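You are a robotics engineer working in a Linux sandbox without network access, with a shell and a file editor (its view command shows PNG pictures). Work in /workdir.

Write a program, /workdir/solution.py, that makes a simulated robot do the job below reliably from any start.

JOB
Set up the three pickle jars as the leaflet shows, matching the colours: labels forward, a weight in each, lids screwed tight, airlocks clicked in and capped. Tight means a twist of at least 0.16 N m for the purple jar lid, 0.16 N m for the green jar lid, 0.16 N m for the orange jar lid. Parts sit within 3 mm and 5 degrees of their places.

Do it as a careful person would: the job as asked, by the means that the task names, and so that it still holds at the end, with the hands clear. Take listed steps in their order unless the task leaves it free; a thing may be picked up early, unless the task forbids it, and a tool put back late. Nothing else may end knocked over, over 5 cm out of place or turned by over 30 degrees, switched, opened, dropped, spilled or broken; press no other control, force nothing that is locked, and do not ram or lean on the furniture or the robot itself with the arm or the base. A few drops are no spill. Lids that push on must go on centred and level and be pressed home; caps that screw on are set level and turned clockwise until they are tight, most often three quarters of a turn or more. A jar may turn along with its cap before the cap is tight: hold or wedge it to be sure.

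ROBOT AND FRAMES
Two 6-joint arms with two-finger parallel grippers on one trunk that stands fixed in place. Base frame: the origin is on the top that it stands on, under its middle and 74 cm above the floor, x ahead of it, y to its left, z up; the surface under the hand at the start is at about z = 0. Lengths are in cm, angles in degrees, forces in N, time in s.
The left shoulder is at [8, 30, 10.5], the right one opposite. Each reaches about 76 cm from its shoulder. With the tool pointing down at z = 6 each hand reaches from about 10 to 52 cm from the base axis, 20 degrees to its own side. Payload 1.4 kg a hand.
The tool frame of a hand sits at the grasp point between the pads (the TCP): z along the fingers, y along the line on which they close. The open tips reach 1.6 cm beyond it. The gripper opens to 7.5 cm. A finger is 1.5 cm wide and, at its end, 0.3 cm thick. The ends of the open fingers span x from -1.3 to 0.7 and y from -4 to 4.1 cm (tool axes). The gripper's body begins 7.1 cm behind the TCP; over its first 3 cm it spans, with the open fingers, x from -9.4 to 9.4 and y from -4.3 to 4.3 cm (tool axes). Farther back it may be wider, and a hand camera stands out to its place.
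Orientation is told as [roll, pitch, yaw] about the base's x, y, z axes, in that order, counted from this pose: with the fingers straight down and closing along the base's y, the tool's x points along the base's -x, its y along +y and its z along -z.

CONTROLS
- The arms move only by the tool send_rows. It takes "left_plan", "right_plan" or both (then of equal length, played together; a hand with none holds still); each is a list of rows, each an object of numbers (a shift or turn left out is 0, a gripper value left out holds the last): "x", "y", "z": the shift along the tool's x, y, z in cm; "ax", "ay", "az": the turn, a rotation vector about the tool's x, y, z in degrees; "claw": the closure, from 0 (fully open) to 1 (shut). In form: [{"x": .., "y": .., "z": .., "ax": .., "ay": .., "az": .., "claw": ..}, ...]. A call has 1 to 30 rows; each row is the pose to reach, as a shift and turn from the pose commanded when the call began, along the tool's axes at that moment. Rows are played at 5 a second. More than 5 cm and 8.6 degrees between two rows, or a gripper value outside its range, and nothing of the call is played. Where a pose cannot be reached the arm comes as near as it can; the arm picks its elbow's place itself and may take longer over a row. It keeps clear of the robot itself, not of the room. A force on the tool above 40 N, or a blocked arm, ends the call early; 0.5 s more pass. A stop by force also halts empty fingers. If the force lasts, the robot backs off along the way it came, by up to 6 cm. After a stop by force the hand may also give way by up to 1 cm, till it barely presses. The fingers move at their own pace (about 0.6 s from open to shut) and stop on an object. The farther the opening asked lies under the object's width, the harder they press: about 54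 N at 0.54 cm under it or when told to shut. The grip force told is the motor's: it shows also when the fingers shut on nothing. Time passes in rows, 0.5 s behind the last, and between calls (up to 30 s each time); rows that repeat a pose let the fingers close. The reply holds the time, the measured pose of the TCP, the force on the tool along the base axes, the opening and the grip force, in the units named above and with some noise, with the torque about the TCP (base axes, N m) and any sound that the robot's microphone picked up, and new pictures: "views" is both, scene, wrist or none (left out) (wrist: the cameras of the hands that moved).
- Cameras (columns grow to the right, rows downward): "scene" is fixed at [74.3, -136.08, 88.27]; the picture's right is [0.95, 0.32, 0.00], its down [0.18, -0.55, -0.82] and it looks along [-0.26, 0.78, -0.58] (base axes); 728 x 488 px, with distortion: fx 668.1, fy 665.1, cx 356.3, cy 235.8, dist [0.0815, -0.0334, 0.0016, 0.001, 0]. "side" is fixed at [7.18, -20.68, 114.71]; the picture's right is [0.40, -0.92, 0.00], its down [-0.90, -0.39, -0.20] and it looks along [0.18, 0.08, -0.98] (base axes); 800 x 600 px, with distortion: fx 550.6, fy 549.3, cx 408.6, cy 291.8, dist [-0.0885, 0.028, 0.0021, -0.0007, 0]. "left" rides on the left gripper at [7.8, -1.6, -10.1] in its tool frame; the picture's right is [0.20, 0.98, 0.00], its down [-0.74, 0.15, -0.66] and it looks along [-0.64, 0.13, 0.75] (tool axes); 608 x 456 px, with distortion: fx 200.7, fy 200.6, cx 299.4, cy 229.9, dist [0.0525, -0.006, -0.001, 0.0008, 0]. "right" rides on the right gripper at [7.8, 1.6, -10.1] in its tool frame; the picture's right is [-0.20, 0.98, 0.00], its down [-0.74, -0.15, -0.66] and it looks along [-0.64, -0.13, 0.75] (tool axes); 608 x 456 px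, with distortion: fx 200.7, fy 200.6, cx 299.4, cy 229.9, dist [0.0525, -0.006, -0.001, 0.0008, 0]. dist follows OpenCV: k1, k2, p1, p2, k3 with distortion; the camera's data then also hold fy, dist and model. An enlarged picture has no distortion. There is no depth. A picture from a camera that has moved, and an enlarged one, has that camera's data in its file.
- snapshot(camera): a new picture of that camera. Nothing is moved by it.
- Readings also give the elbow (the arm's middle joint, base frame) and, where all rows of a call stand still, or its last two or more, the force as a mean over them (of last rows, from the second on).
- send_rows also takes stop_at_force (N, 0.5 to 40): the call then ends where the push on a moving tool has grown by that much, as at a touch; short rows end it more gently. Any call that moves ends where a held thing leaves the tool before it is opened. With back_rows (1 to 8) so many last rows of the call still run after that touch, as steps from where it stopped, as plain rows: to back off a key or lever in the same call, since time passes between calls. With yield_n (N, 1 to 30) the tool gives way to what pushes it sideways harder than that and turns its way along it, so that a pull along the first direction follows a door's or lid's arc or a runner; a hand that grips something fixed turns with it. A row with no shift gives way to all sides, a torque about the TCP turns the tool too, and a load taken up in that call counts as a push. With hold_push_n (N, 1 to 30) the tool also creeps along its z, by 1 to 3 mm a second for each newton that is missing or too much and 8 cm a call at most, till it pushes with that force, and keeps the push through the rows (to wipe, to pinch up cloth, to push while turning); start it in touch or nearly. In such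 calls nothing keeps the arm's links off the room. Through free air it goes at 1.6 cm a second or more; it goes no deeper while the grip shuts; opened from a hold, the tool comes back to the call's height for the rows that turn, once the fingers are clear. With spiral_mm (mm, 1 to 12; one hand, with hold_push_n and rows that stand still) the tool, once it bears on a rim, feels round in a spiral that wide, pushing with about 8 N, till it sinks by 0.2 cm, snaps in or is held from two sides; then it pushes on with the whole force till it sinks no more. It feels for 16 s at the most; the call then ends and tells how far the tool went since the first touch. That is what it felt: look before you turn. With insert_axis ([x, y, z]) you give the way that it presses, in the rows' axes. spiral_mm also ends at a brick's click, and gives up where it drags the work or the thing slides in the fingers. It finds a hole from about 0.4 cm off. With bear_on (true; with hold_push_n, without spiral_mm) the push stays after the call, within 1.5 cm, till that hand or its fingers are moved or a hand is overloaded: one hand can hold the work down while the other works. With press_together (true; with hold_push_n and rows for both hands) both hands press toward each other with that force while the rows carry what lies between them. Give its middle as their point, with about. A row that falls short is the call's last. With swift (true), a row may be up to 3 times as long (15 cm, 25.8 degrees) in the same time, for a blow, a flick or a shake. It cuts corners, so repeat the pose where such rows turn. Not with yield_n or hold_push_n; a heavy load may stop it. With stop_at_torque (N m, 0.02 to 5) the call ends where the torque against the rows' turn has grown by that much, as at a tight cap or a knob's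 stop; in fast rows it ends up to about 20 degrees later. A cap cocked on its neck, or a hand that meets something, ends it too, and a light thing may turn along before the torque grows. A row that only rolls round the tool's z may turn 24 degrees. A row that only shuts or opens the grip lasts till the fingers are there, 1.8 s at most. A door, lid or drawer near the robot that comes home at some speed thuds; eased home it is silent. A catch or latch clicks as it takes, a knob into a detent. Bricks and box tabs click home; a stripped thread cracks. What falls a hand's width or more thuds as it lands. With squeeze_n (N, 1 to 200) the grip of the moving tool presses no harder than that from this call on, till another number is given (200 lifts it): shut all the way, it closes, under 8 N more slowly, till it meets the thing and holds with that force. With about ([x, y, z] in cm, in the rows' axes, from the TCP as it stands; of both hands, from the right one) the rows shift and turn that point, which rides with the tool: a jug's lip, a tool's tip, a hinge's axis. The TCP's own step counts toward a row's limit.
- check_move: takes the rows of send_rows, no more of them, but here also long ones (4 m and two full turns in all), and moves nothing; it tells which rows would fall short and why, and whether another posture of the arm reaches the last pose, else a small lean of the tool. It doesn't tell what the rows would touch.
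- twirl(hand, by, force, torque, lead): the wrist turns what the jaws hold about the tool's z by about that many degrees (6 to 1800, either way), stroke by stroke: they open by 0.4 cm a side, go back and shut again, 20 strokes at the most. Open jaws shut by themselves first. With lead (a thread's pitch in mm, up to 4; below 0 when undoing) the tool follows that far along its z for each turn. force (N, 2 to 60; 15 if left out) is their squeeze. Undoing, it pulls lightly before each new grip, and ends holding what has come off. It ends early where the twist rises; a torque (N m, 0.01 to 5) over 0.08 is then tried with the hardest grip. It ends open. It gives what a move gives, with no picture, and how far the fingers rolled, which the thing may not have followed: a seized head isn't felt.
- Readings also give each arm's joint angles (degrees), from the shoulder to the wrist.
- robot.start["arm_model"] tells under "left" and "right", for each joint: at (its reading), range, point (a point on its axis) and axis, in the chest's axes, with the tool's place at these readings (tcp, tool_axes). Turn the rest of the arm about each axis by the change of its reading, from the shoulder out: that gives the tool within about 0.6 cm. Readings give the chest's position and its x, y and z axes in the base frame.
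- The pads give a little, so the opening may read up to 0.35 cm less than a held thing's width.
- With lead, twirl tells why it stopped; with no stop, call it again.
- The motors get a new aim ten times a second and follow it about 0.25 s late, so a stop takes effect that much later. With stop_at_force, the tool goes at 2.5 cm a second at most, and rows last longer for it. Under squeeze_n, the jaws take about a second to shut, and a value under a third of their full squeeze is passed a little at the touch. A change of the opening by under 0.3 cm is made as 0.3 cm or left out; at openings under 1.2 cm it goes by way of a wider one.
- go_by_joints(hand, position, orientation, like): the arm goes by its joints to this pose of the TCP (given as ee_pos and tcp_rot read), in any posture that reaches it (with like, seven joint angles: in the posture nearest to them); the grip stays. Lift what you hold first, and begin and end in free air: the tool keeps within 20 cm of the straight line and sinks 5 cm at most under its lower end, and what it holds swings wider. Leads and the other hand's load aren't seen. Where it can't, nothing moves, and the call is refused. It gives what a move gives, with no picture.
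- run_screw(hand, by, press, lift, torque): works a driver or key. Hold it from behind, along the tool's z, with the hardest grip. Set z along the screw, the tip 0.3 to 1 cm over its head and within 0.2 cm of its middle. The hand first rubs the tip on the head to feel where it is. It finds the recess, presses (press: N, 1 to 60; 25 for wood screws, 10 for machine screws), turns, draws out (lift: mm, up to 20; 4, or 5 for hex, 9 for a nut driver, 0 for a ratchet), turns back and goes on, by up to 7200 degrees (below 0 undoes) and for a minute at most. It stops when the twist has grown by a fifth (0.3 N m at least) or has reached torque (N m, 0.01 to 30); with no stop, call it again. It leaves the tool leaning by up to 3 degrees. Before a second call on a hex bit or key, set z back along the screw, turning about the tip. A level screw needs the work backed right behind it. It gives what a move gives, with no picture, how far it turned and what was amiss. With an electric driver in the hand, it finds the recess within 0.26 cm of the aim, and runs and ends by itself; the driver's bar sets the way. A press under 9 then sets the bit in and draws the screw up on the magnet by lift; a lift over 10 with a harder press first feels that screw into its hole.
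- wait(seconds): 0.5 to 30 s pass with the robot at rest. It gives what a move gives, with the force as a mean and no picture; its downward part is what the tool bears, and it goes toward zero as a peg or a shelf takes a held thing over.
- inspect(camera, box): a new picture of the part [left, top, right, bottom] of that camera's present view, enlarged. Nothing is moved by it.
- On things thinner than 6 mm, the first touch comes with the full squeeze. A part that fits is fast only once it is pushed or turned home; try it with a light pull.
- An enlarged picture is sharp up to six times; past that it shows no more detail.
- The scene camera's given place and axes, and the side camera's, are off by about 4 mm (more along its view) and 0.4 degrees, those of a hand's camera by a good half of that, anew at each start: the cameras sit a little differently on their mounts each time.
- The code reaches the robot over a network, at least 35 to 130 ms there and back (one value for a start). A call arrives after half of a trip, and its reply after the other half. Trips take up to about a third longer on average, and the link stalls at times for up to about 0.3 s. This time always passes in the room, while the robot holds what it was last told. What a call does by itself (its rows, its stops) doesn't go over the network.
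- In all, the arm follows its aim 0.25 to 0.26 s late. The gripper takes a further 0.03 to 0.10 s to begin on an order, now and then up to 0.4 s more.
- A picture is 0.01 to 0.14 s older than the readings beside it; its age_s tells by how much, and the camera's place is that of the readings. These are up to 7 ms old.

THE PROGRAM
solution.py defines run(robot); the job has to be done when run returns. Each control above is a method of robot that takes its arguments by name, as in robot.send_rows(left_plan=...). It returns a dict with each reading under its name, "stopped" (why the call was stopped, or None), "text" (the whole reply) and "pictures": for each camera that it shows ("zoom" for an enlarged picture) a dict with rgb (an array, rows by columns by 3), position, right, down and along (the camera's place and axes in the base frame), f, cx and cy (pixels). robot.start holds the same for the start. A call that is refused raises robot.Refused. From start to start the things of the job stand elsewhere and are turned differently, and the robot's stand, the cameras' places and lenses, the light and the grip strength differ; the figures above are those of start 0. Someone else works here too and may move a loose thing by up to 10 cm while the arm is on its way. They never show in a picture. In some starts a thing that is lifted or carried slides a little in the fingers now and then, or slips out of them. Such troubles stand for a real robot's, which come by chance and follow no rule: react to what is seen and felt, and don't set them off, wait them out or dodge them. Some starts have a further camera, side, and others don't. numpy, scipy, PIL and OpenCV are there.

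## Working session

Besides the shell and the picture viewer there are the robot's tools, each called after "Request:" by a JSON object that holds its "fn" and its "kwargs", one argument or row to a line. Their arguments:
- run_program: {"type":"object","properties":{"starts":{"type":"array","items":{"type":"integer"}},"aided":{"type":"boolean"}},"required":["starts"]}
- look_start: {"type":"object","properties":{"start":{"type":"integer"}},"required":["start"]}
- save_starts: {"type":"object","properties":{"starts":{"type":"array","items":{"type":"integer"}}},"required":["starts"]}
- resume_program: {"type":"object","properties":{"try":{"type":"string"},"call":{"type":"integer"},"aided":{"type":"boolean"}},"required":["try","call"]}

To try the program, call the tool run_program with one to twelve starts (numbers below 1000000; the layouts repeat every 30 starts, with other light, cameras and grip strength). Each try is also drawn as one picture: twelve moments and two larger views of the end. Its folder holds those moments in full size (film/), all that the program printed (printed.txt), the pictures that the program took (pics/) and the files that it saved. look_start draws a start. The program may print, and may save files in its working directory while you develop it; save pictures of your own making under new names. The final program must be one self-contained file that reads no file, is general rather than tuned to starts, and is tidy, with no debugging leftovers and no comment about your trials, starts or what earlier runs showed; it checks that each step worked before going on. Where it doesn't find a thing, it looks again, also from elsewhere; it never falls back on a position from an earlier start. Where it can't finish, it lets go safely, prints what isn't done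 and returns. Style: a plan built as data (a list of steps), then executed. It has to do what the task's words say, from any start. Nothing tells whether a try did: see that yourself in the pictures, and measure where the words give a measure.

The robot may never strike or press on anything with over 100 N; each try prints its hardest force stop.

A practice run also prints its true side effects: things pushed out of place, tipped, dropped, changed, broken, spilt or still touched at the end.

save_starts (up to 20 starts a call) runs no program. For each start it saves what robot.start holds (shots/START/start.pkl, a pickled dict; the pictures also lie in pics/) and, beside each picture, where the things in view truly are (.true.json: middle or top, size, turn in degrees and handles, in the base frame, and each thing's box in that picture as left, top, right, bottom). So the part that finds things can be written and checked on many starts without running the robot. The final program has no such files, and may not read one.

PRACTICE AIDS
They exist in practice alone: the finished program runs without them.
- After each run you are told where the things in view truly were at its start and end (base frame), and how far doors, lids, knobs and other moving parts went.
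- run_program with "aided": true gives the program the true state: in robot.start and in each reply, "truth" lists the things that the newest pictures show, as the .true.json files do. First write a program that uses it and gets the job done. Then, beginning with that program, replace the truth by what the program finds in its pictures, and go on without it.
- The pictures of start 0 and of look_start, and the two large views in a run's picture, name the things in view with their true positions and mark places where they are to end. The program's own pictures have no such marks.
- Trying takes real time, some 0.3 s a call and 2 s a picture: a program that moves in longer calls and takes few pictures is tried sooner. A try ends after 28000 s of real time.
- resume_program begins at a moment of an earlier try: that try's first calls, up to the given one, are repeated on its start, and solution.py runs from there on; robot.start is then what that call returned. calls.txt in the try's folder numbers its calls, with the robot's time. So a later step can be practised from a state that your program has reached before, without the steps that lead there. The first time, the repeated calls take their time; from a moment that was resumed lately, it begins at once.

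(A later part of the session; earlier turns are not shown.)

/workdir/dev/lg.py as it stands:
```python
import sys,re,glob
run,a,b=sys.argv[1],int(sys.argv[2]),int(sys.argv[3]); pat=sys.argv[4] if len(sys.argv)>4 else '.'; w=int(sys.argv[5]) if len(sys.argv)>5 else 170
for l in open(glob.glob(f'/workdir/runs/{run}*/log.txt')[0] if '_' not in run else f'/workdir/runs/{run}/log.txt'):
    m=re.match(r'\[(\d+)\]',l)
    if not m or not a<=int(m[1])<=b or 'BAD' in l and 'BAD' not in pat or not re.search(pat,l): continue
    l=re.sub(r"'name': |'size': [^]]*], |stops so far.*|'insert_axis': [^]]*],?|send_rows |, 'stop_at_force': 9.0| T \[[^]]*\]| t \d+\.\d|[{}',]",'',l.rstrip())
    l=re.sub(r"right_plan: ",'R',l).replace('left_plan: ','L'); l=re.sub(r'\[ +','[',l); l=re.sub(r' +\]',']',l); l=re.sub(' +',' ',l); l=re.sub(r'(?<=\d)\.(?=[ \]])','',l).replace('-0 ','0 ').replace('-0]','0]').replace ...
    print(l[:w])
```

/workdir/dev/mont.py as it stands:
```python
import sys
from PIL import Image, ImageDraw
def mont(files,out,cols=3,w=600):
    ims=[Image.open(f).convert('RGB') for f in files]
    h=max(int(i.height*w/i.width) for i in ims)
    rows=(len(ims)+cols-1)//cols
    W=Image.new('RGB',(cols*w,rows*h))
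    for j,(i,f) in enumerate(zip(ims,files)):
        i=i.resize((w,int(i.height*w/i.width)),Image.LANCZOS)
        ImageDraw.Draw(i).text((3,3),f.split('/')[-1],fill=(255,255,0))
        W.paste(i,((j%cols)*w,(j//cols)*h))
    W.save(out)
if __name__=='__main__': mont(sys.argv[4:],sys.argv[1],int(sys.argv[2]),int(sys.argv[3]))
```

```bash
cd /workdir/dev; for r in 028_start0 028_start29 028_start4 028_start18 027_start2; do echo $r; grep -A9 -B2 "hold_push_n': 3}" ../runs/$r/log.txt | head -0; python lg.py $r 0 1100 'hold_push_n: 3 pos.*w 5\.[78]|m (orange|green|purple) lid.*at \[[^]]* 1[01]\.' 200 | grep -v "stop_at_torque" | head -24; done; ls ../runs/028_start0/fits/068* ../runs/028_start0/fits/067*
```

```text
028_start0
028_start29
028_start4
028_start18
027_start2
../runs/028_start0/fits/0672_measure_held_lid.jpg
../runs/028_start0/fits/0672_measure_held_lid.pkl
../runs/028_start0/fits/0673_sight_rack_rack.jpg
../runs/028_start0/fits/0673_sight_rack_rack.pkl
../runs/028_start0/fits/0675_measure_held_lid.jpg
../runs/028_start0/fits/0675_measure_held_lid.pkl
../runs/028_start0/fits/0676_sight_rack_rack.jpg
../runs/028_start0/fits/0676_sight_rack_rack.pkl
../runs/028_start0/fits/0680_measure_held_lid.jpg
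../runs/028_start0/fits/0680_measure_held_lid.pkl
../runs/028_start0/fits/0686_measure_lid.jpg
../runs/028_start0/fits/0686_measure_lid.pkl
../runs/028_start0/fits/0688_measure_lid.jpg
../runs/028_start0/fits/0688_measure_lid.pkl
```

```bash
cd /workdir/dev; for r in 028_start0 028_start29 028_start4 028_start18 027_start2; do echo $r; python lg.py $r 0 1100 . 170 | grep -A5 -B2 -E "R6 hold_push_n: 3 pos .*w 5\.7" | grep -E "^\[|--" | cut -c1-150 | head -30; done | head -120; python mont.py /tmp/m.jpg 2 600 ../runs/028_start0/fits/0680_measure_held_lid.jpg ../runs/028_start0/fits/0686_measure_lid.jpg ../runs/028_start0/fits/0688_measure_lid.jpg ../runs/028_start0/fits/0690_measure_lid.jpg
```

```text
028_start0
[681] R2 pos [47.3 -30.38 12.52] F [0.3 -0.3 0.7] w 5.78 36.7
[682] R1 pos [47.28 -30.38 12.3] F [2.2 1.3 5.2] w 5.78 36.5
[683] R6 hold_push_n: 3 pos [47.32 -30.35 12.27] F [0.43 -0.11 3.43] w 5.78 36.6
[684] R2 pos [47.33 -30.42 12.27] F [-2.63 0.01 -0.9] w 7.38 0.0
[685] R4 pos [47.23 -30.39 16.22] F [-3.5 0.4 -1.7] w 7.38 0.1
[686] ~ pickle weight [47.3 -30.5 8.4] -> [47.1 -30.4 8.4] yaw -107.0 -112.0 tilt 0
[686] ~ jar of carrots [47.4 -30.5 5.5] -> [47.4 -30.4 5.5] yaw -44.0 -45.0 tilt 0
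[686] ~ orange jar lid [47.4 -30.4 12.1] -> [45.2 -30.5 10.2] yaw 158.0 117.0 tilt 47
028_start29
[394] held orange lid ok q 0.64 vis 0.89 moved [0 0 0 0 0 0.1] at [43.77 -27 11.93] lean 0.3 err [-0.03 -0.1 -0.17] tilt 0 yaw 155.0 4 right
[395] R2 pos [43.46 -27.09 12.22] F [2.4 0.2 -0.1] w 5.74 40.9
[396] R6 hold_push_n: 3 pos [43.49 -27.06 11.67] F [1.44 0.21 2.09] w 5.74 41.2
[397] R2 pos [43.51 -27.09 11.62] F [-1.15 0.39 0.31] w 7.34 0.1
[398] R5 pos [43.46 -27.11 15.62] F [-1.8 0.3 -1.9] w 7.34 0.1
[399] ~ jar of carrots [43.8 -27.0 5.5] -> [43.8 -26.9 5.5] yaw -45.0 -45.0 tilt 0
[399] ~ orange jar lid [43.8 -26.9 12.1] -> [43.8 -26.9 10.8] yaw 155.0 155.0 tilt 0
[399] m orange lid ok q 0.64 vis 1.00 moved [-0.1 -0.1 0 -0.7 0.3 0] at [43.72 -26.99 10.75] lean 0.8 err [-0.08 -0.09 -0.05] tilt 0 yaw 155.0 -46 rig
--
[475] R2 pos [36.51 -20.26 12.38] F [0.2 -0.6 0.5] w 5.73 40.3
[476] R1 pos [36.46 -20.2 12.08] F [0.8 0.1 0.7] w 5.73 40.2
[477] R6 hold_push_n: 3 pos [36.44 -20.15 11.67] F [1.47 0.36 2.86] w 5.73 39.9
[478] R2 pos [36.43 -20.17 11.56] F [0.52 -0.36 0.88] w 7.42 0.0
[479] R5 pos [36.44 -20.13 15.62] F [-1.6 -1.2 -2.2] w 7.42 0.1
[480] ~ green jar lid [36.7 -20.0 12.2] -> [36.8 -19.9 10.8] yaw 128.0 128.0 tilt 0
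[480] m green lid ok q 0.67 vis 1.00 moved [0 0 0 -0.7 0 0] at [36.86 -19.89 10.75] lean 0.7 err [0.06 0.01 -0.05] tilt 0 yaw 128.0 -46 right
[481] R2 pos [36.37 -20.27 14.56] F [2.9 0.2 1.9] w 7.42 0.1
--
[552] R2 pos [29.46 -13.37 12.43] F [-0.6 1.0 0.5] w 5.73 40.9
[553] R1 pos [29.43 -13.35 12.14] F [1.8 0.2 0.2] w 5.73 40.3
[554] R6 hold_push_n: 3 pos [29.44 -13.37 11.75] F [1.03 0.81 2.42] w 5.73 40.5
[555] R2 pos [29.46 -13.38 11.71] F [-0.04 0.41 1.3] w 7.42 0.0
[556] R4 pos [29.54 -13.32 15.64] F [-0.7 -0.3 -0.1] w 7.42 0.1
[557] ~ jar of cabbage [29.7 -12.8 5.5] -> [29.7 -12.7 5.5] yaw -45.0 -45.0 tilt 0
[557] ~ pickle weight [29.7 -12.9 8.4] -> [29.8 -12.7 8.4] yaw -35.0 -35.0 tilt 0
[557] ~ purple jar lid [29.5 -12.7 12.1] -> [29.7 -12.7 10.8] yaw -81.0 -81.0 tilt 0
028_start4
[551] R2 pos [43.42 -26.94 12.15] F [3.4 0.2 1.3] w 5.77 36.2
[552] R1 pos [43.51 -26.99 12.11] F [1.7 0.0 1.5] w 5.77 36.5
[553] R6 hold_push_n: 3 pos [43.45 -26.98 11.56] F [2.05 0.21 2.48] w 5.77 36.3
[554] R2 pos [43.47 -26.98 11.45] F [1.81 0.18 1.62] w 7.37 0.1
[555] R4 pos [43.64 -27.01 15.5] F [-2.9 0.2 -1.5] w 7.37 0.0
[556] ~ pickle weight [43.7 -26.9 8.4] -> [43.8 -26.8 8.4] yaw -106.0 -106.0 tilt 0
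[556] ~ jar of carrots [43.8 -26.9 5.5] -> [43.9 -26.8 5.5] yaw -45.0 -45.0 tilt 0
[556] ~ orange jar lid [43.8 -26.9 12.2] -> [43.9 -26.8 10.8] yaw 79.0 79.0 tilt 0
--
[621] held green lid ok q 0.64 vis 0.89 moved [0 0 0 0 0 0.2] at [36.83 -19.86 12.12] lean 0.0 err [0.13 0.04 -0.18] tilt 1 yaw -54.0 15 right
[622] R2 pos [36.64 -20.46 12.0] F [-0.1 1.7 -0.1] w 5.74 36.0
[623] R6 hold_push_n: 3 pos [36.59 -20.42 11.44] F [0.14 0.11 1.0] w 5.74 36.0
[624] R2 pos [36.64 -20.41 11.27] F [1.54 0.66 1.05] w 7.34 0.1
[625] R4 pos [36.7 -20.39 15.31] F [-1.3 -0.1 -1.6] w 7.34 0.1
[626] ~ jar of beans [36.7 -19.9 5.5] -> [36.8 -19.9 5.5] yaw -45.0 -45.0 tilt 0
[626] ~ green jar lid [36.7 -19.9 12.3] -> [36.8 -19.9 10.8] yaw -54.0 -54.0 tilt 0
[626] m green lid ok q 0.66 vis 1.00 moved [0 -0.1 -0.1 -0.7 0.2 0] at [36.81 -19.81 10.73] lean 0.7 err [0.01 0.09 -0.07] tilt 0 yaw -54.0 -45 right
--
[689] held purple lid ok q 0.61 vis 0.89 moved [0 0 0 0 0 0] at [29.84 -12.65 12.16] lean 0.2 err [0.24 0.15 -0.14] tilt 0 yaw 127.0 34 right
[690] R2 pos [29.66 -13.91 11.86] F [1.1 0.2 1.8] w 5.71 36.8
[691] R6 hold_push_n: 3 pos [29.66 -13.92 11.26] F [0.55 0.72 1.77] w 5.71 36.8
[692] R2 pos [29.66 -13.89 11.25] F [-0.61 0.39 1.34] w 7.42 0.1
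[693] R4 pos [29.67 -13.81 15.16] F [-1.5 -1.8 -1.6] w 7.42 0.1
[694] ~ jar of cabbage [29.7 -12.8 5.5] -> [29.7 -12.7 5.5] yaw -45.0 -45.0 tilt 0
[694] ~ purple jar lid [29.6 -12.8 12.3] -> [29.7 -12.7 10.8] yaw 127.0 127.0 tilt 0
[694] m purple lid ok q 0.65 vis 1.00 moved [-0.1 0 -0.1 -0.4 0.1 0] at [29.84 -12.54 10.71] lean 0.4 err [0.14 0.16 -0.09] tilt 0 yaw 127.0 -45 right
028_start18
[495] R2 pos [47.22 -30.54 12.82] F [-3.9 0.6 -1.6] w 5.77 34.7
[496] R1 pos [47.2 -30.47 12.68] F [-0.7 -0.7 -0.5] w 5.77 35.1
[497] R6 hold_push_n: 3 pos [47.17 -30.47 12.15] F [1.62 0.34 3.19] w 5.77 35.3
[498] R2 pos [47.16 -30.47 12.18] F [0.35 0.23 0.72] w 7.38 0.0
[499] R5 pos [47.4 -30.65 16.07] F [-4.0 0.5 -1.5] w 7.38 0.0
[500] ~ orange jar lid [47.4 -30.5 12.2] -> [47.4 -30.4 10.8] yaw 13.0 12.0 tilt 0
[500] m orange lid ok q 0.64 vis 1.00 moved [0 0 -0.1 -0.9 0.3 0] at [47.38 -30.47 10.69] lean 0.9 err [-0.02 -0.07 -0.11] tilt 0 yaw 12.0 -45 right
[501] R3 pos [46.9 -30.52 15.19] F [3.2 0.1 1.7] w 7.38 0.1
--
[576] held green lid ok q 0.61 vis 0.89 moved [0 0 0 0 0 -0.1] at [40.36 -23.34 12.08] lean 0.2 err [0.06 0.06 -0.12] tilt 1 yaw 85.0 15 right
[577] R2 pos [39.97 -23.27 12.8] F [0.2 0.5 0.7] w 5.77 34.6
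[578] R6 hold_push_n: 3 pos [40.02 -23.29 12.19] F [0.25 0.1 4.14] w 5.77 33.8
[579] R2 pos [40.0 -23.31 12.19] F [0.38 0.03 0.67] w 7.35 0.1
[580] R5 pos [40.14 -23.29 15.85] F [-2.8 -0.5 -1.1] w 7.35 0.0
[581] ~ pickle weight [40.3 -23.4 8.4] -> [40.4 -23.2 8.4] yaw -74.0 -74.0 tilt 0
[581] ~ jar of beans [40.3 -23.4 5.5] -> [40.3 -23.3 5.5] yaw -45.0 -45.0 tilt 0
[581] ~ green jar lid [40.3 -23.4 12.2] -> [40.3 -23.3 10.8] yaw 85.0 84.0 tilt 0
--
[662] R2 pos [32.92 -16.19 12.82] F [0.4 0.2 1.1] w 5.77 34.7
[663] R1 pos [32.9 -16.15 12.59] F [-0.3 -0.2 0.1] w 5.77 34.5
[664] R6 hold_push_n: 3 pos [32.93 -16.08 12.1] F [0.74 0.62 3.33] w 5.77 34.5
[665] R2 pos [32.94 -16.09 12.14] F [-0.37 0.08 0.1] w 7.38 0.0
[666] R5 pos [33.02 -16.12 15.9] F [-2.2 -0.1 -1.4] w 7.38 0.0
[667] ~ pickle weight [33.0 -16.3 8.4] -> [33.2 -16.3 8.4] yaw 95.0 95.0 tilt 0
[667] ~ purple jar lid [33.2 -16.3 12.0] -> [33.2 -16.3 10.8] yaw 98.0 98.0 tilt 0
[667] m purple lid ok q 0.64 vis 1.00 moved [0 0 0 -0.6 0.3 0] at [33.36 -16.34 10.8] lean 0.6 err [0.16 -0.04 0] tilt 0 yaw 98.0 -45 right
027_start2
```

View /tmp/m.jpg

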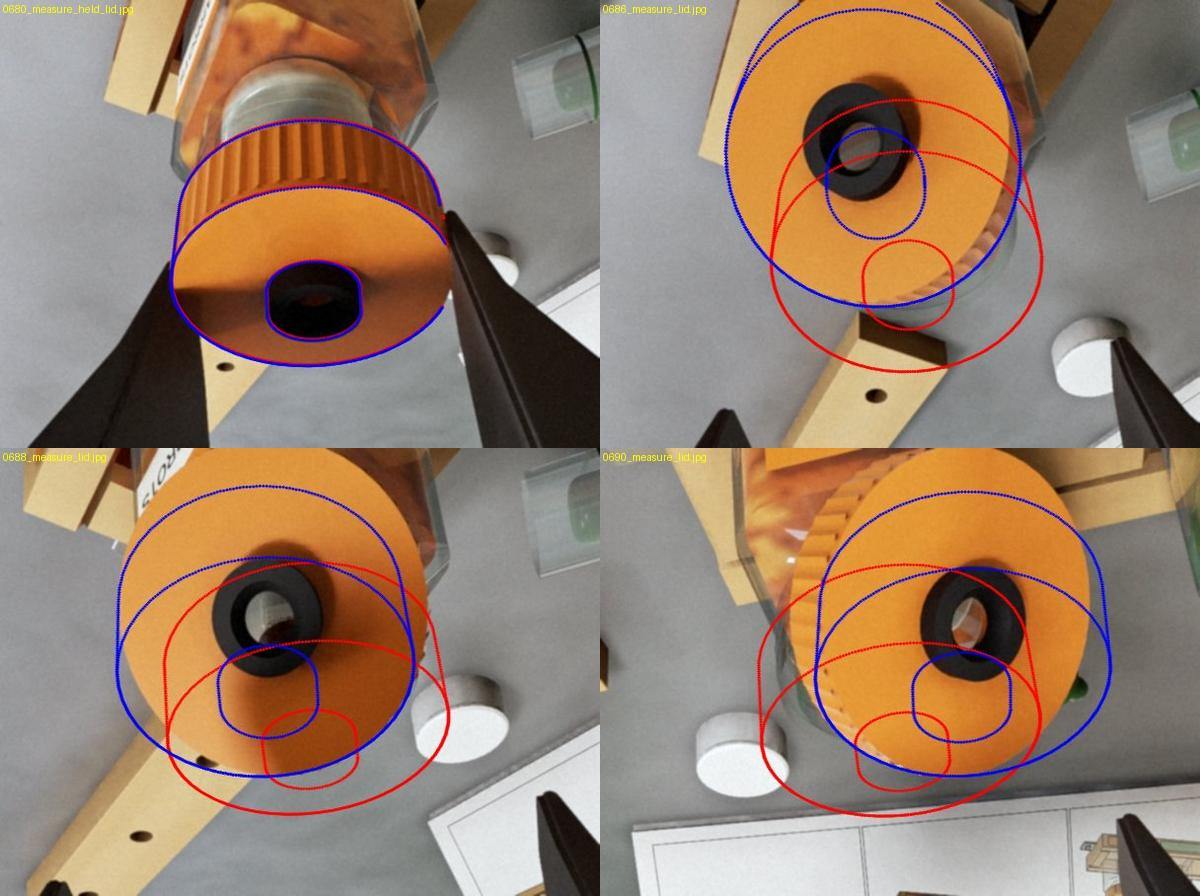

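```bash
cd /workdir/dev; python lg.py 028_start11 0 120 . 200 | head -90
```

```text
[0] cpu 0
[0] == survey
[5] L9 pos [26.8 37.63 21.81] F [0.6 0.3 1.1] w 7.49 0.0
[5] == calibrate right
[6] R8 pos [36.65 -7.72 19.25] F [1.6 1.7 1.5] w 7.49 0.0
[7] sight_rack rack ok q 0.65 vis 0.89 moved [0 -0.5 0 -1.8 -1.6 1.2] at [44.86 -1.33 1.14] lean 2.4 right
[8] R11 pos [37.63 -0.59 15.82] F [-1.8 -3.3 -0.7] w 7.49 0.0
[9] sight_rack rack ok q 0.76 vis 0.84 moved [0.3 0.5 -0.2 0.5 -0.8 0.1] at [45.43 -2.22 1.03] lean 1.0 right
[10] R2 pos [40.48 0.01 14.49] F [0.3 0.1 2.0] w 7.49 0.0
[11] sight_rack rack ok q 0.68 vis 0.75 moved [0 0.1 0 0.2 -0.1 -0.2] at [45.39 -2 1.24] lean 0.2 right
[12] R10 pos [29.57 -6.63 14.5] F [0.8 1.5 1.1] w 7.49 0.0
[13] sight_rack rack ok q 0.62 vis 1.00 moved [0.1 -0.1 0.1 -0.1 -0.2 0] at [45.36 -1.76 1.27] lean 0.2 right
[14] R9 pos [43.21 -6.49 16.73] F [-2.4 -1.5 -1.4] w 7.49 0.1
[15] sight_rack rack ok q 0.68 vis 0.70 moved [0 0 -0.1 0.1 0 0] at [45.4 -2.06 1.14] lean 0.1 right
[16] R13 pos [38.38 -12.86 15.23] F [2.9 1.0 1.3] w 7.49 0.0
[17] sight_rack rack ok q 0.62 vis 1.00 moved [-0.1 -0.6 -0.1 1.1 0.8 0.1] at [45.51 -1.47 1.05] lean 1.4 right
[18] R6 pos [43.5 -9.53 16.07] F [-2.7 -1.4 -1.3] w 7.49 0.1
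[19] sight_rack rack ok q 0.66 vis 0.99 moved [0.1 0.3 0.1 -0.4 -0.1 0.1] at [45.07 -1.84 1.26] lean 0.4 right
[20] R8 pos [41.96 -5.75 15.1] F [2.2 1.1 1.1] w 7.49 0.1
[21] sight_rack rack ok q 0.69 vis 0.90 moved [0.1 0.1 0.1 -0.1 0 0.1] at [45.18 -1.78 1.33] lean 0.1 right
[22] R30 pos [29.94 -38.59 29.62] F [0.0 0.5 -0.6] w 7.49 0.1
[23] R5 pos [27.1 -37.49 21.83] F [1.4 -0.2 1.9] w 7.49 0.0
[25] cpu 5
[25] == search
[30] identify purple lid ok q 0.88 vis 1.00 [0.94 0.79 0.92] moved [0 1.3 -0.1 0 0 0] at [51.56 -14.46 1.14] lean 0.0 err [-0.04 0.34 -0.06] tilt 0 yaw 153.0 0 merit 0.45
[32] identify green lid ok q 0.87 vis 1.00 [0.95 0.76 0.89] moved [-0.1 1.2 0 0 0 0] at [70.68 -5.42 1.19] lean 0.0 err [0.18 -0.02 -0.01] tilt 0 yaw 63.0 0 merit 0.43
[34] identify orange lid ok q 0.94 vis 1.00 [0.93 0.95 0.94] moved [0.2 0.2 0 0 0 0] at [73.02 6.82 1.23] lean 0.0 err [0.42 -0.08 0.03] tilt 0 yaw -36.0 0 merit 0.49
[36] identify purple jar ok q 0.45 vis 1.00 [0.22 0.63 0.76 0 0 0 0] moved [0.4 0.3 -0.2 0 -0.1 4.9] at [55.5 6.21 4.53] lean 0.1 err [0.4 0.11 -0.17] tilt 0 yaw -69.0 20 merit 0.01
[36] identify purple lid NO q 0.23 vis 1.00 [0.37 0.11 0.09] moved [1.3 0.3 0 0 0 0] at [56.91 5.7 1.21] lean 0.0 err [5.31 20.5 0.01] tilt 0 yaw 153.0 0 merit 0.01
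[36] identify purple airlock NO q 0.23 vis 1.00 [0 0.01 0.17 0.21 0 0.5] moved [-0.1 -0.2 0.2 -2 1.7 0.2] at [57.09 6.78 1.48] lean 88.3 err [40.49 -4.32 -0.02] tilt 90 yaw 127.0 -137 merit 0.01
[37] identify purple airlock ok q 0.63 vis 1.00 [0.62 0.45 0.77 0 0.8 0.88] moved [0 0.9 0.8 20.8 0.3 -0.2] at [17.18 11.92 1.45] lean 89.8 err [0.58 0.82 -0.05] tilt 90 yaw 127.0 126 merit 0.28
[39] identify green lid NO q 0.03 vis 1.00 [0.04 0.01 0] moved [0.5 -0.1 0 0 0 0] at [33.34 -17.94 1.2] lean 0.0 err [-37.16 -12.54 0] tilt 0 yaw 63.0 0 merit 0.07
[39] identify green airlock ok q 0.49 vis 1.00 [0.82 0.8 0.5 0 0.37 0.63] moved [-0.1 0 -0.4 -5 1.1 -1.4] at [29.63 -16.01 1.45] lean 88.9 err [0.03 0.69 -0.05] tilt 90 yaw 116.0 115 merit 0.07
[40] identify green jar ok q 0.66 vis 1.00 [0.63 0.7 0 0 0 0 0] moved [0.2 -0.2 0.1 -0.1 0 5.5] at [36.63 17.39 4.77] lean 0.1 err [0.73 0.39 0.07] tilt 0 yaw 142.0 50 merit 0.32
[40] identify green lid NO q 0.27 vis 1.00 [0.34 0.27 0.04] moved [0.3 0.6 0 0 0 0] at [36.68 17.59 1.21] lean 0.0 err [-33.82 22.99 0.01] tilt 0 yaw 63.0 0 merit 0.32
[40] identify green airlock NO q 0.18 vis 1.00 [0 0.25 0.2 0 0.03 0.36] moved [0 0.2 0.4 3.5 -0.9 0.5] at [36.33 16.22 1.46] lean 90.9 err [6.73 32.92 -0.04] tilt 90 yaw 116.0 108 merit 0.32
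[45] identify orange lid NO q 0.09 vis 1.00 [0.13 0.08 0.03] moved [0 -0.2 0 0 0 0] at [27.22 15.2 1.2] lean 0.0 err [-45.38 8.3 0] tilt 0 yaw -36.0 0 merit 0.19
[45] identify orange airlock ok q 0.54 vis 1.00 [0.6 0.43 0.69 0 0.6 0.74] moved [0.2 -0.1 0.4 1.1 -3.9 2.6] at [26.1 17.45 1.46] lean 93.9 err [0.6 0.65 -0.04] tilt 90 yaw 62.0 61 merit 0.19
[51] identify orange jar ok q 0.64 vis 1.00 [0.53 0.75 0.75 0 0 0 0] moved [-1 -0.6 -0.1 0 -0.2 -8.9] at [55.78 19.2 4.56] lean 0.2 err [0.68 0.1 -0.14] tilt 0 yaw 82.0 -9 merit 0.26
[51] identify orange lid NO q 0.26 vis 1.00 [0.31 0.29 0.04] moved [-0.7 -0.5 0 0 0 0] at [56.92 19.26 1.19] lean 0.0 err [-15.68 12.36 -0.01] tilt 0 yaw -36.0 0 merit 0.26
[51] identify orange airlock NO q 0.21 vis 1.00 [0 0.07 0.26 0.04 0 0.45] moved [0 -0.7 0.2 -0.9 -0.2 -0.4] at [57.75 19.92 1.49] lean 90.2 err [32.25 3.12 -0.01] tilt 90 yaw 62.0 -151 merit 0.26
[53] identify weight NO q 0.46 vis 1.00 [0.65 0] moved [-0.2 0.4 0 0 0 0] at [42.61 -15.83 1.22] lean 0.0 err [25.81 -1.03 0.02] tilt 0 yaw 14.0 0 merit 0.21
[53] identify cap ok q 0.78 vis 1.00 [0.92 0.6] moved [0.5 -0.6 0 0 0 0] at [42.53 -15.59 0.82] lean 0.0 err [0.03 0.51 0.02] tilt 0 yaw -87.0 0 merit 0.21
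[54] identify weight NO q 0.67 vis 1.00 [0.94 0] moved [0.3 -0.2 0 0 0 0] at [34.67 9.17 1.2] lean 0.0 err [17.87 23.97 0] tilt 0 yaw 14.0 0 merit 0.25
[54] identify cap ok q 0.80 vis 1.00 [0.92 0.66] moved [0.2 -0.1 0 0 0 0] at [34.64 9.26 0.83] lean 0.0 err [0.44 0.56 0.03] tilt 0 yaw 44.0 0 merit 0.25
[55] identify weight NO q 0.23 vis 1.00 [0.32 0.02] moved [0.1 0.5 0 0 0 0] at [17.3 -52.06 1.22] lean 0.0 err [0.5 -37.26 0.02] tilt 0 yaw 14.0 0 merit -0.18
[55] identify cap ok q 0.31 vis 0.69 [0.32 0.3] moved [0.4 -0.2 0 0 0 0] at [18.43 -52.8 0.8] lean 0.0 err [-24.07 -36.7 0] tilt 0 yaw -87.0 0 merit -0.18
[56] identify weight ok q 0.71 vis 1.00 [0.78 0.55] moved [-0.2 0 0 0 0 0] at [16.97 -13.83 1.2] lean 0.0 err [0.17 0.97 0] tilt 0 yaw 14.0 0 merit 0.21
[57] identify weight ok q 0.72 vis 1.00 [0.89 0.33] moved [0.8 -0.5 0 0 0 0] at [5.24 -12.73 1.18] lean 0.0 err [0.24 1.17 -0.02] tilt 0 yaw -179.0 0 merit 0.11
[58] identify weight NO q 0.65 vis 1.00 [0.92 0] moved [0.9 -0.8 0 0 0 0] at [15.73 27.39 1.19] lean 0.0 err [14.53 17.49 -0.01] tilt 0 yaw 118.0 0 merit 0.37
[58] identify cap ok q 0.87 vis 1.00 [0.9 0.83] moved [-0.6 -0.8 0 0 0 0] at [15.84 27.36 0.82] lean 0.0 err [0.74 0.86 0.02] tilt 0 yaw -118.0 0 merit 0.37
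[59] identify weight ok q 0.19 vis 1.00 [0.2 0.15] moved [0 -0.1 0 0 0 0] at [6.39 -47.91 1.23] lean 0.0 err [1.39 -34.01 0.03] tilt 0 yaw -179.0 0 merit -0.25
[59] identify cap NO q 0.21 vis 1.00 [0.18 0.24] moved [0 0 0 0 0 0] at [6.75 -47.45 0.8] lean 0.0 err [-35.75 -31.35 0] tilt 0 yaw -87.0 0 merit -0.25
[60] identify weight ok q 0.76 vis 1.00 [0.81 0.62] moved [0.2 0 0 0 0 0] at [1.76 11 1.18] lean 0.0 err [0.56 1.1 -0.02] tilt 0 yaw 118.0 0 merit 0.27
[61] identify weight ok q 0.01 vis 1.00 [0.01 0.03] moved [-0.1 0.2 0 0 0 0] at [55.14 -1.67 2.02] lean 0.0 err [38.34 13.13 0.82] tilt 0 yaw 14.0 0 merit -0.40
[61] identify cap NO q 0.01 vis 1.00 [0.01 0] moved [-0.2 0.2 0 0 0 0] at [55.12 -1.67 1.6] lean 0.0 err [12.62 14.43 0.8] tilt 0 yaw -87.0 0 merit -0.40
[62] identify weight ok q 0.10 vis 1.00 [0.15 0] moved [0.4 0.2 0 0 0 0] at [46.65 -1.42 2.03] lean 0.0 err [29.85 13.38 0.83] tilt 0 yaw 14.0 0 merit -0.37
[62] identify cap NO q 0.05 vis 1.00 [0.09 0] moved [0.3 0.2 0 0 0 0] at [45.55 -1.41 1.6] lean 0.0 err [3.05 14.69 0.8] tilt 0 yaw -87.0 0 merit -0.37
[63] identify weight ok q 0.11 vis 1.00 [0.16 0] moved [0.3 0.3 0 0 0 0] at [36.61 -1.17 2.02] lean 0.0 err [19.81 13.63 0.82] tilt 0 yaw 14.0 0 merit -0.36
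[63] identify cap NO q 0.03 vis 1.00 [0.05 0] moved [0.2 0.1 0 0 0 0] at [35.52 -1.34 1.6] lean 0.0 err [1.32 -10.04 0.8] tilt 0 yaw 44.0 0 merit -0.36
[65] identify green lid NO q 0.09 vis 1.00 [0.16 0.02 0.02] moved [0 -0.2 0 0 0 0] at [30.82 -19.17 1.2] lean 0.0 err [-39.68 -13.77 0] tilt 0 yaw 63.0 0 merit 0.28
[65] identify green airlock ok q 0.63 vis 1.00 [0.67 0.47 0.77 0.04 0.8 0.84] moved [0.1 0.5 0.6 11 -1.3 -0.1] at [29.74 -16.13 1.48] lean 91.3 err [0.14 0.57 -0.02] tilt 90 yaw 116.0 116 merit 0.28
[67] identify purple jar ok q 0.59 vis 1.00 [0.31 0.83 0.84 0 0 0 0] moved [0.2 -0.3 0.1 0 0 -10.6] at [55.59 6.43 4.78] lean 0.0 err [0.49 0.33 0.08] tilt 0 yaw -69.0 19 merit 0.12
[67] identify purple lid NO q 0.19 vis 1.00 [0.24 0.14 0.17] moved [0.5 0.2 0 0 0 0] at [53.34 5.63 1.18] lean 0.0 err [1.74 20.43 -0.02] tilt 0 yaw 153.0 0 merit 0.12
[67] identify purple airlock NO q 0.26 vis 1.00 [0.06 0.43 0.2 0.19 0.09 0.41] moved [0.2 -0.1 -0.7 -0.3 -2.5 -0.3] at [52.25 5.78 1.49] lean 92.5 err [35.65 -5.32 -0.01] tilt 90 yaw 127.0 -30 merit 0
[68] identify purple jar ok q 0.60 vis 1.00 [0.34 0.82 0.86 0 0 0 0] moved [-0.1 -0.2 0.1 0 0 4.3] at [55.59 6.43 4.77] lean 0.0 err [0.49 0.33 0.07] tilt 0 yaw -69.0 19 merit 0.14
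[68] identify purple lid NO q 0.18 vis 1.00 [0.23 0.14 0.15] moved [0.7 -0.5 0 0 0 0] at [52.75 5.71 1.19] lean 0.0 err [1.15 20.51 -0.01] tilt 0 yaw 153.0 0 merit 0.14
[68] identify purple airlock NO q 0.26 vis 1.00 [0.05 0.38 0.24 0.21 0.06 0.42] moved [-0.2 0 -0.7 1.5 2.9 0.1] at [52.2 5.8 1.49] lean 87.1 err [35.6 -5.3 -0.01] tilt 90 yaw 127.0 -28 merit 0.14
[70] identify weight ok q 0.83 vis 1.00 [0.82 0.88] moved [0.5 0.2 0 0 0 0] at [5.29 -12.82 1.22] lean 0.0 err [0.29 1.08 0.02] tilt 0 yaw -179.0 0 merit 0.43
[70] == read_rack
[71] R30 pos [47.83 -11.36 19.15] F [5.1 0.3 2.1] w 7.49 0.1
[72] R4 pos [45.28 -12.16 11.57] F [3.6 1.0 -0.4] w 7.49 0.0
[73] sight_rack rack ok q 0.65 vis 0.98 moved [-0.1 -0.2 0 0.6 0.1 0] at [45.35 -1.44 1.17] lean 0.6 right
[75] R25 pos [38.91 3.0 11.32] F [-0.8 -1.1 -1.0] w 7.49 0.1
[76] sight_rack rack ok q 0.64 vis 0.84 moved [0.1 -0.1 0 -0.2 0.1 0.1] at [45.05 -1.36 1.21] lean 0.2 right
[78] R21 pos [36.14 -12.07 11.3] F [1.8 1.6 0.9] w 7.49 0.0
[79] sight_rack rack ok q 0.60 vis 0.95 moved [0.1 -0.2 0 0.3 0 0.2] at [45.08 -1.27 1.2] lean 0.3 right
[81] R18 pos [46.83 2.22 11.7] F [-3.3 -3.8 -1.9] w 7.49 0.1
[82] R1 pos [46.75 2.04 11.13] F [2.5 2.9 1.0] w 7.49 0.0
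[83] sight_rack rack ok q 0.79 vis 0.59 moved [-0.1 0.1 0 -0.1 0.2 0] at [45.17 -1.54 1.19] lean 0.3 right
[85] R17 pos [50.92 -12.12 11.44] F [4.7 0.4 1.6] w 7.49 0.0
[86] sight_rack rack ok q 0.63 vis 0.95 moved [0 -0.1 0.1 0.3 0.2 0.1] at [45.16 -1.44 1.26] lean 0.4 right
[88] R25 pos [30.78 3.87 11.11] F [1.3 3.1 0.0] w 7.49 0.0
[89] sight_rack rack ok q 0.59 vis 0.93 moved [0.1 0 -0.1 0 -0.2 0] at [44.97 -1.47 1.11] lean 0.2 right
[90] !! read_rack the racks labels cannot be made out
[90] == recover
[91] wait seconds: 0.5 pos [30.76 3.94 11.19] F [-0.42 -0.45 -0.99] w 7.49 0.0
[92] wait seconds: 0.5 pos [30.77 3.95 11.19] F [-0.19 -0.51 -0.81] w 7.49 0.1
[93] R1 pos [30.73 3.92 12.27] F [0.3 -0.5 -1.7] w 7.49 0.1
[93] == search
```

```bash
cd /workdir/dev; d=../runs/028_start11/fits; python mont.py /tmp/m.jpg 3 600 $d/0007_sight_rack_rack.jpg $d/0011_sight_rack_rack.jpg $d/0017_sight_rack_rack.jpg $d/0073_sight_rack_rack.jpg $d/0076_sight_rack_rack.jpg $d/0083_sight_rack_rack.jpg
```

```text
(no output)
```

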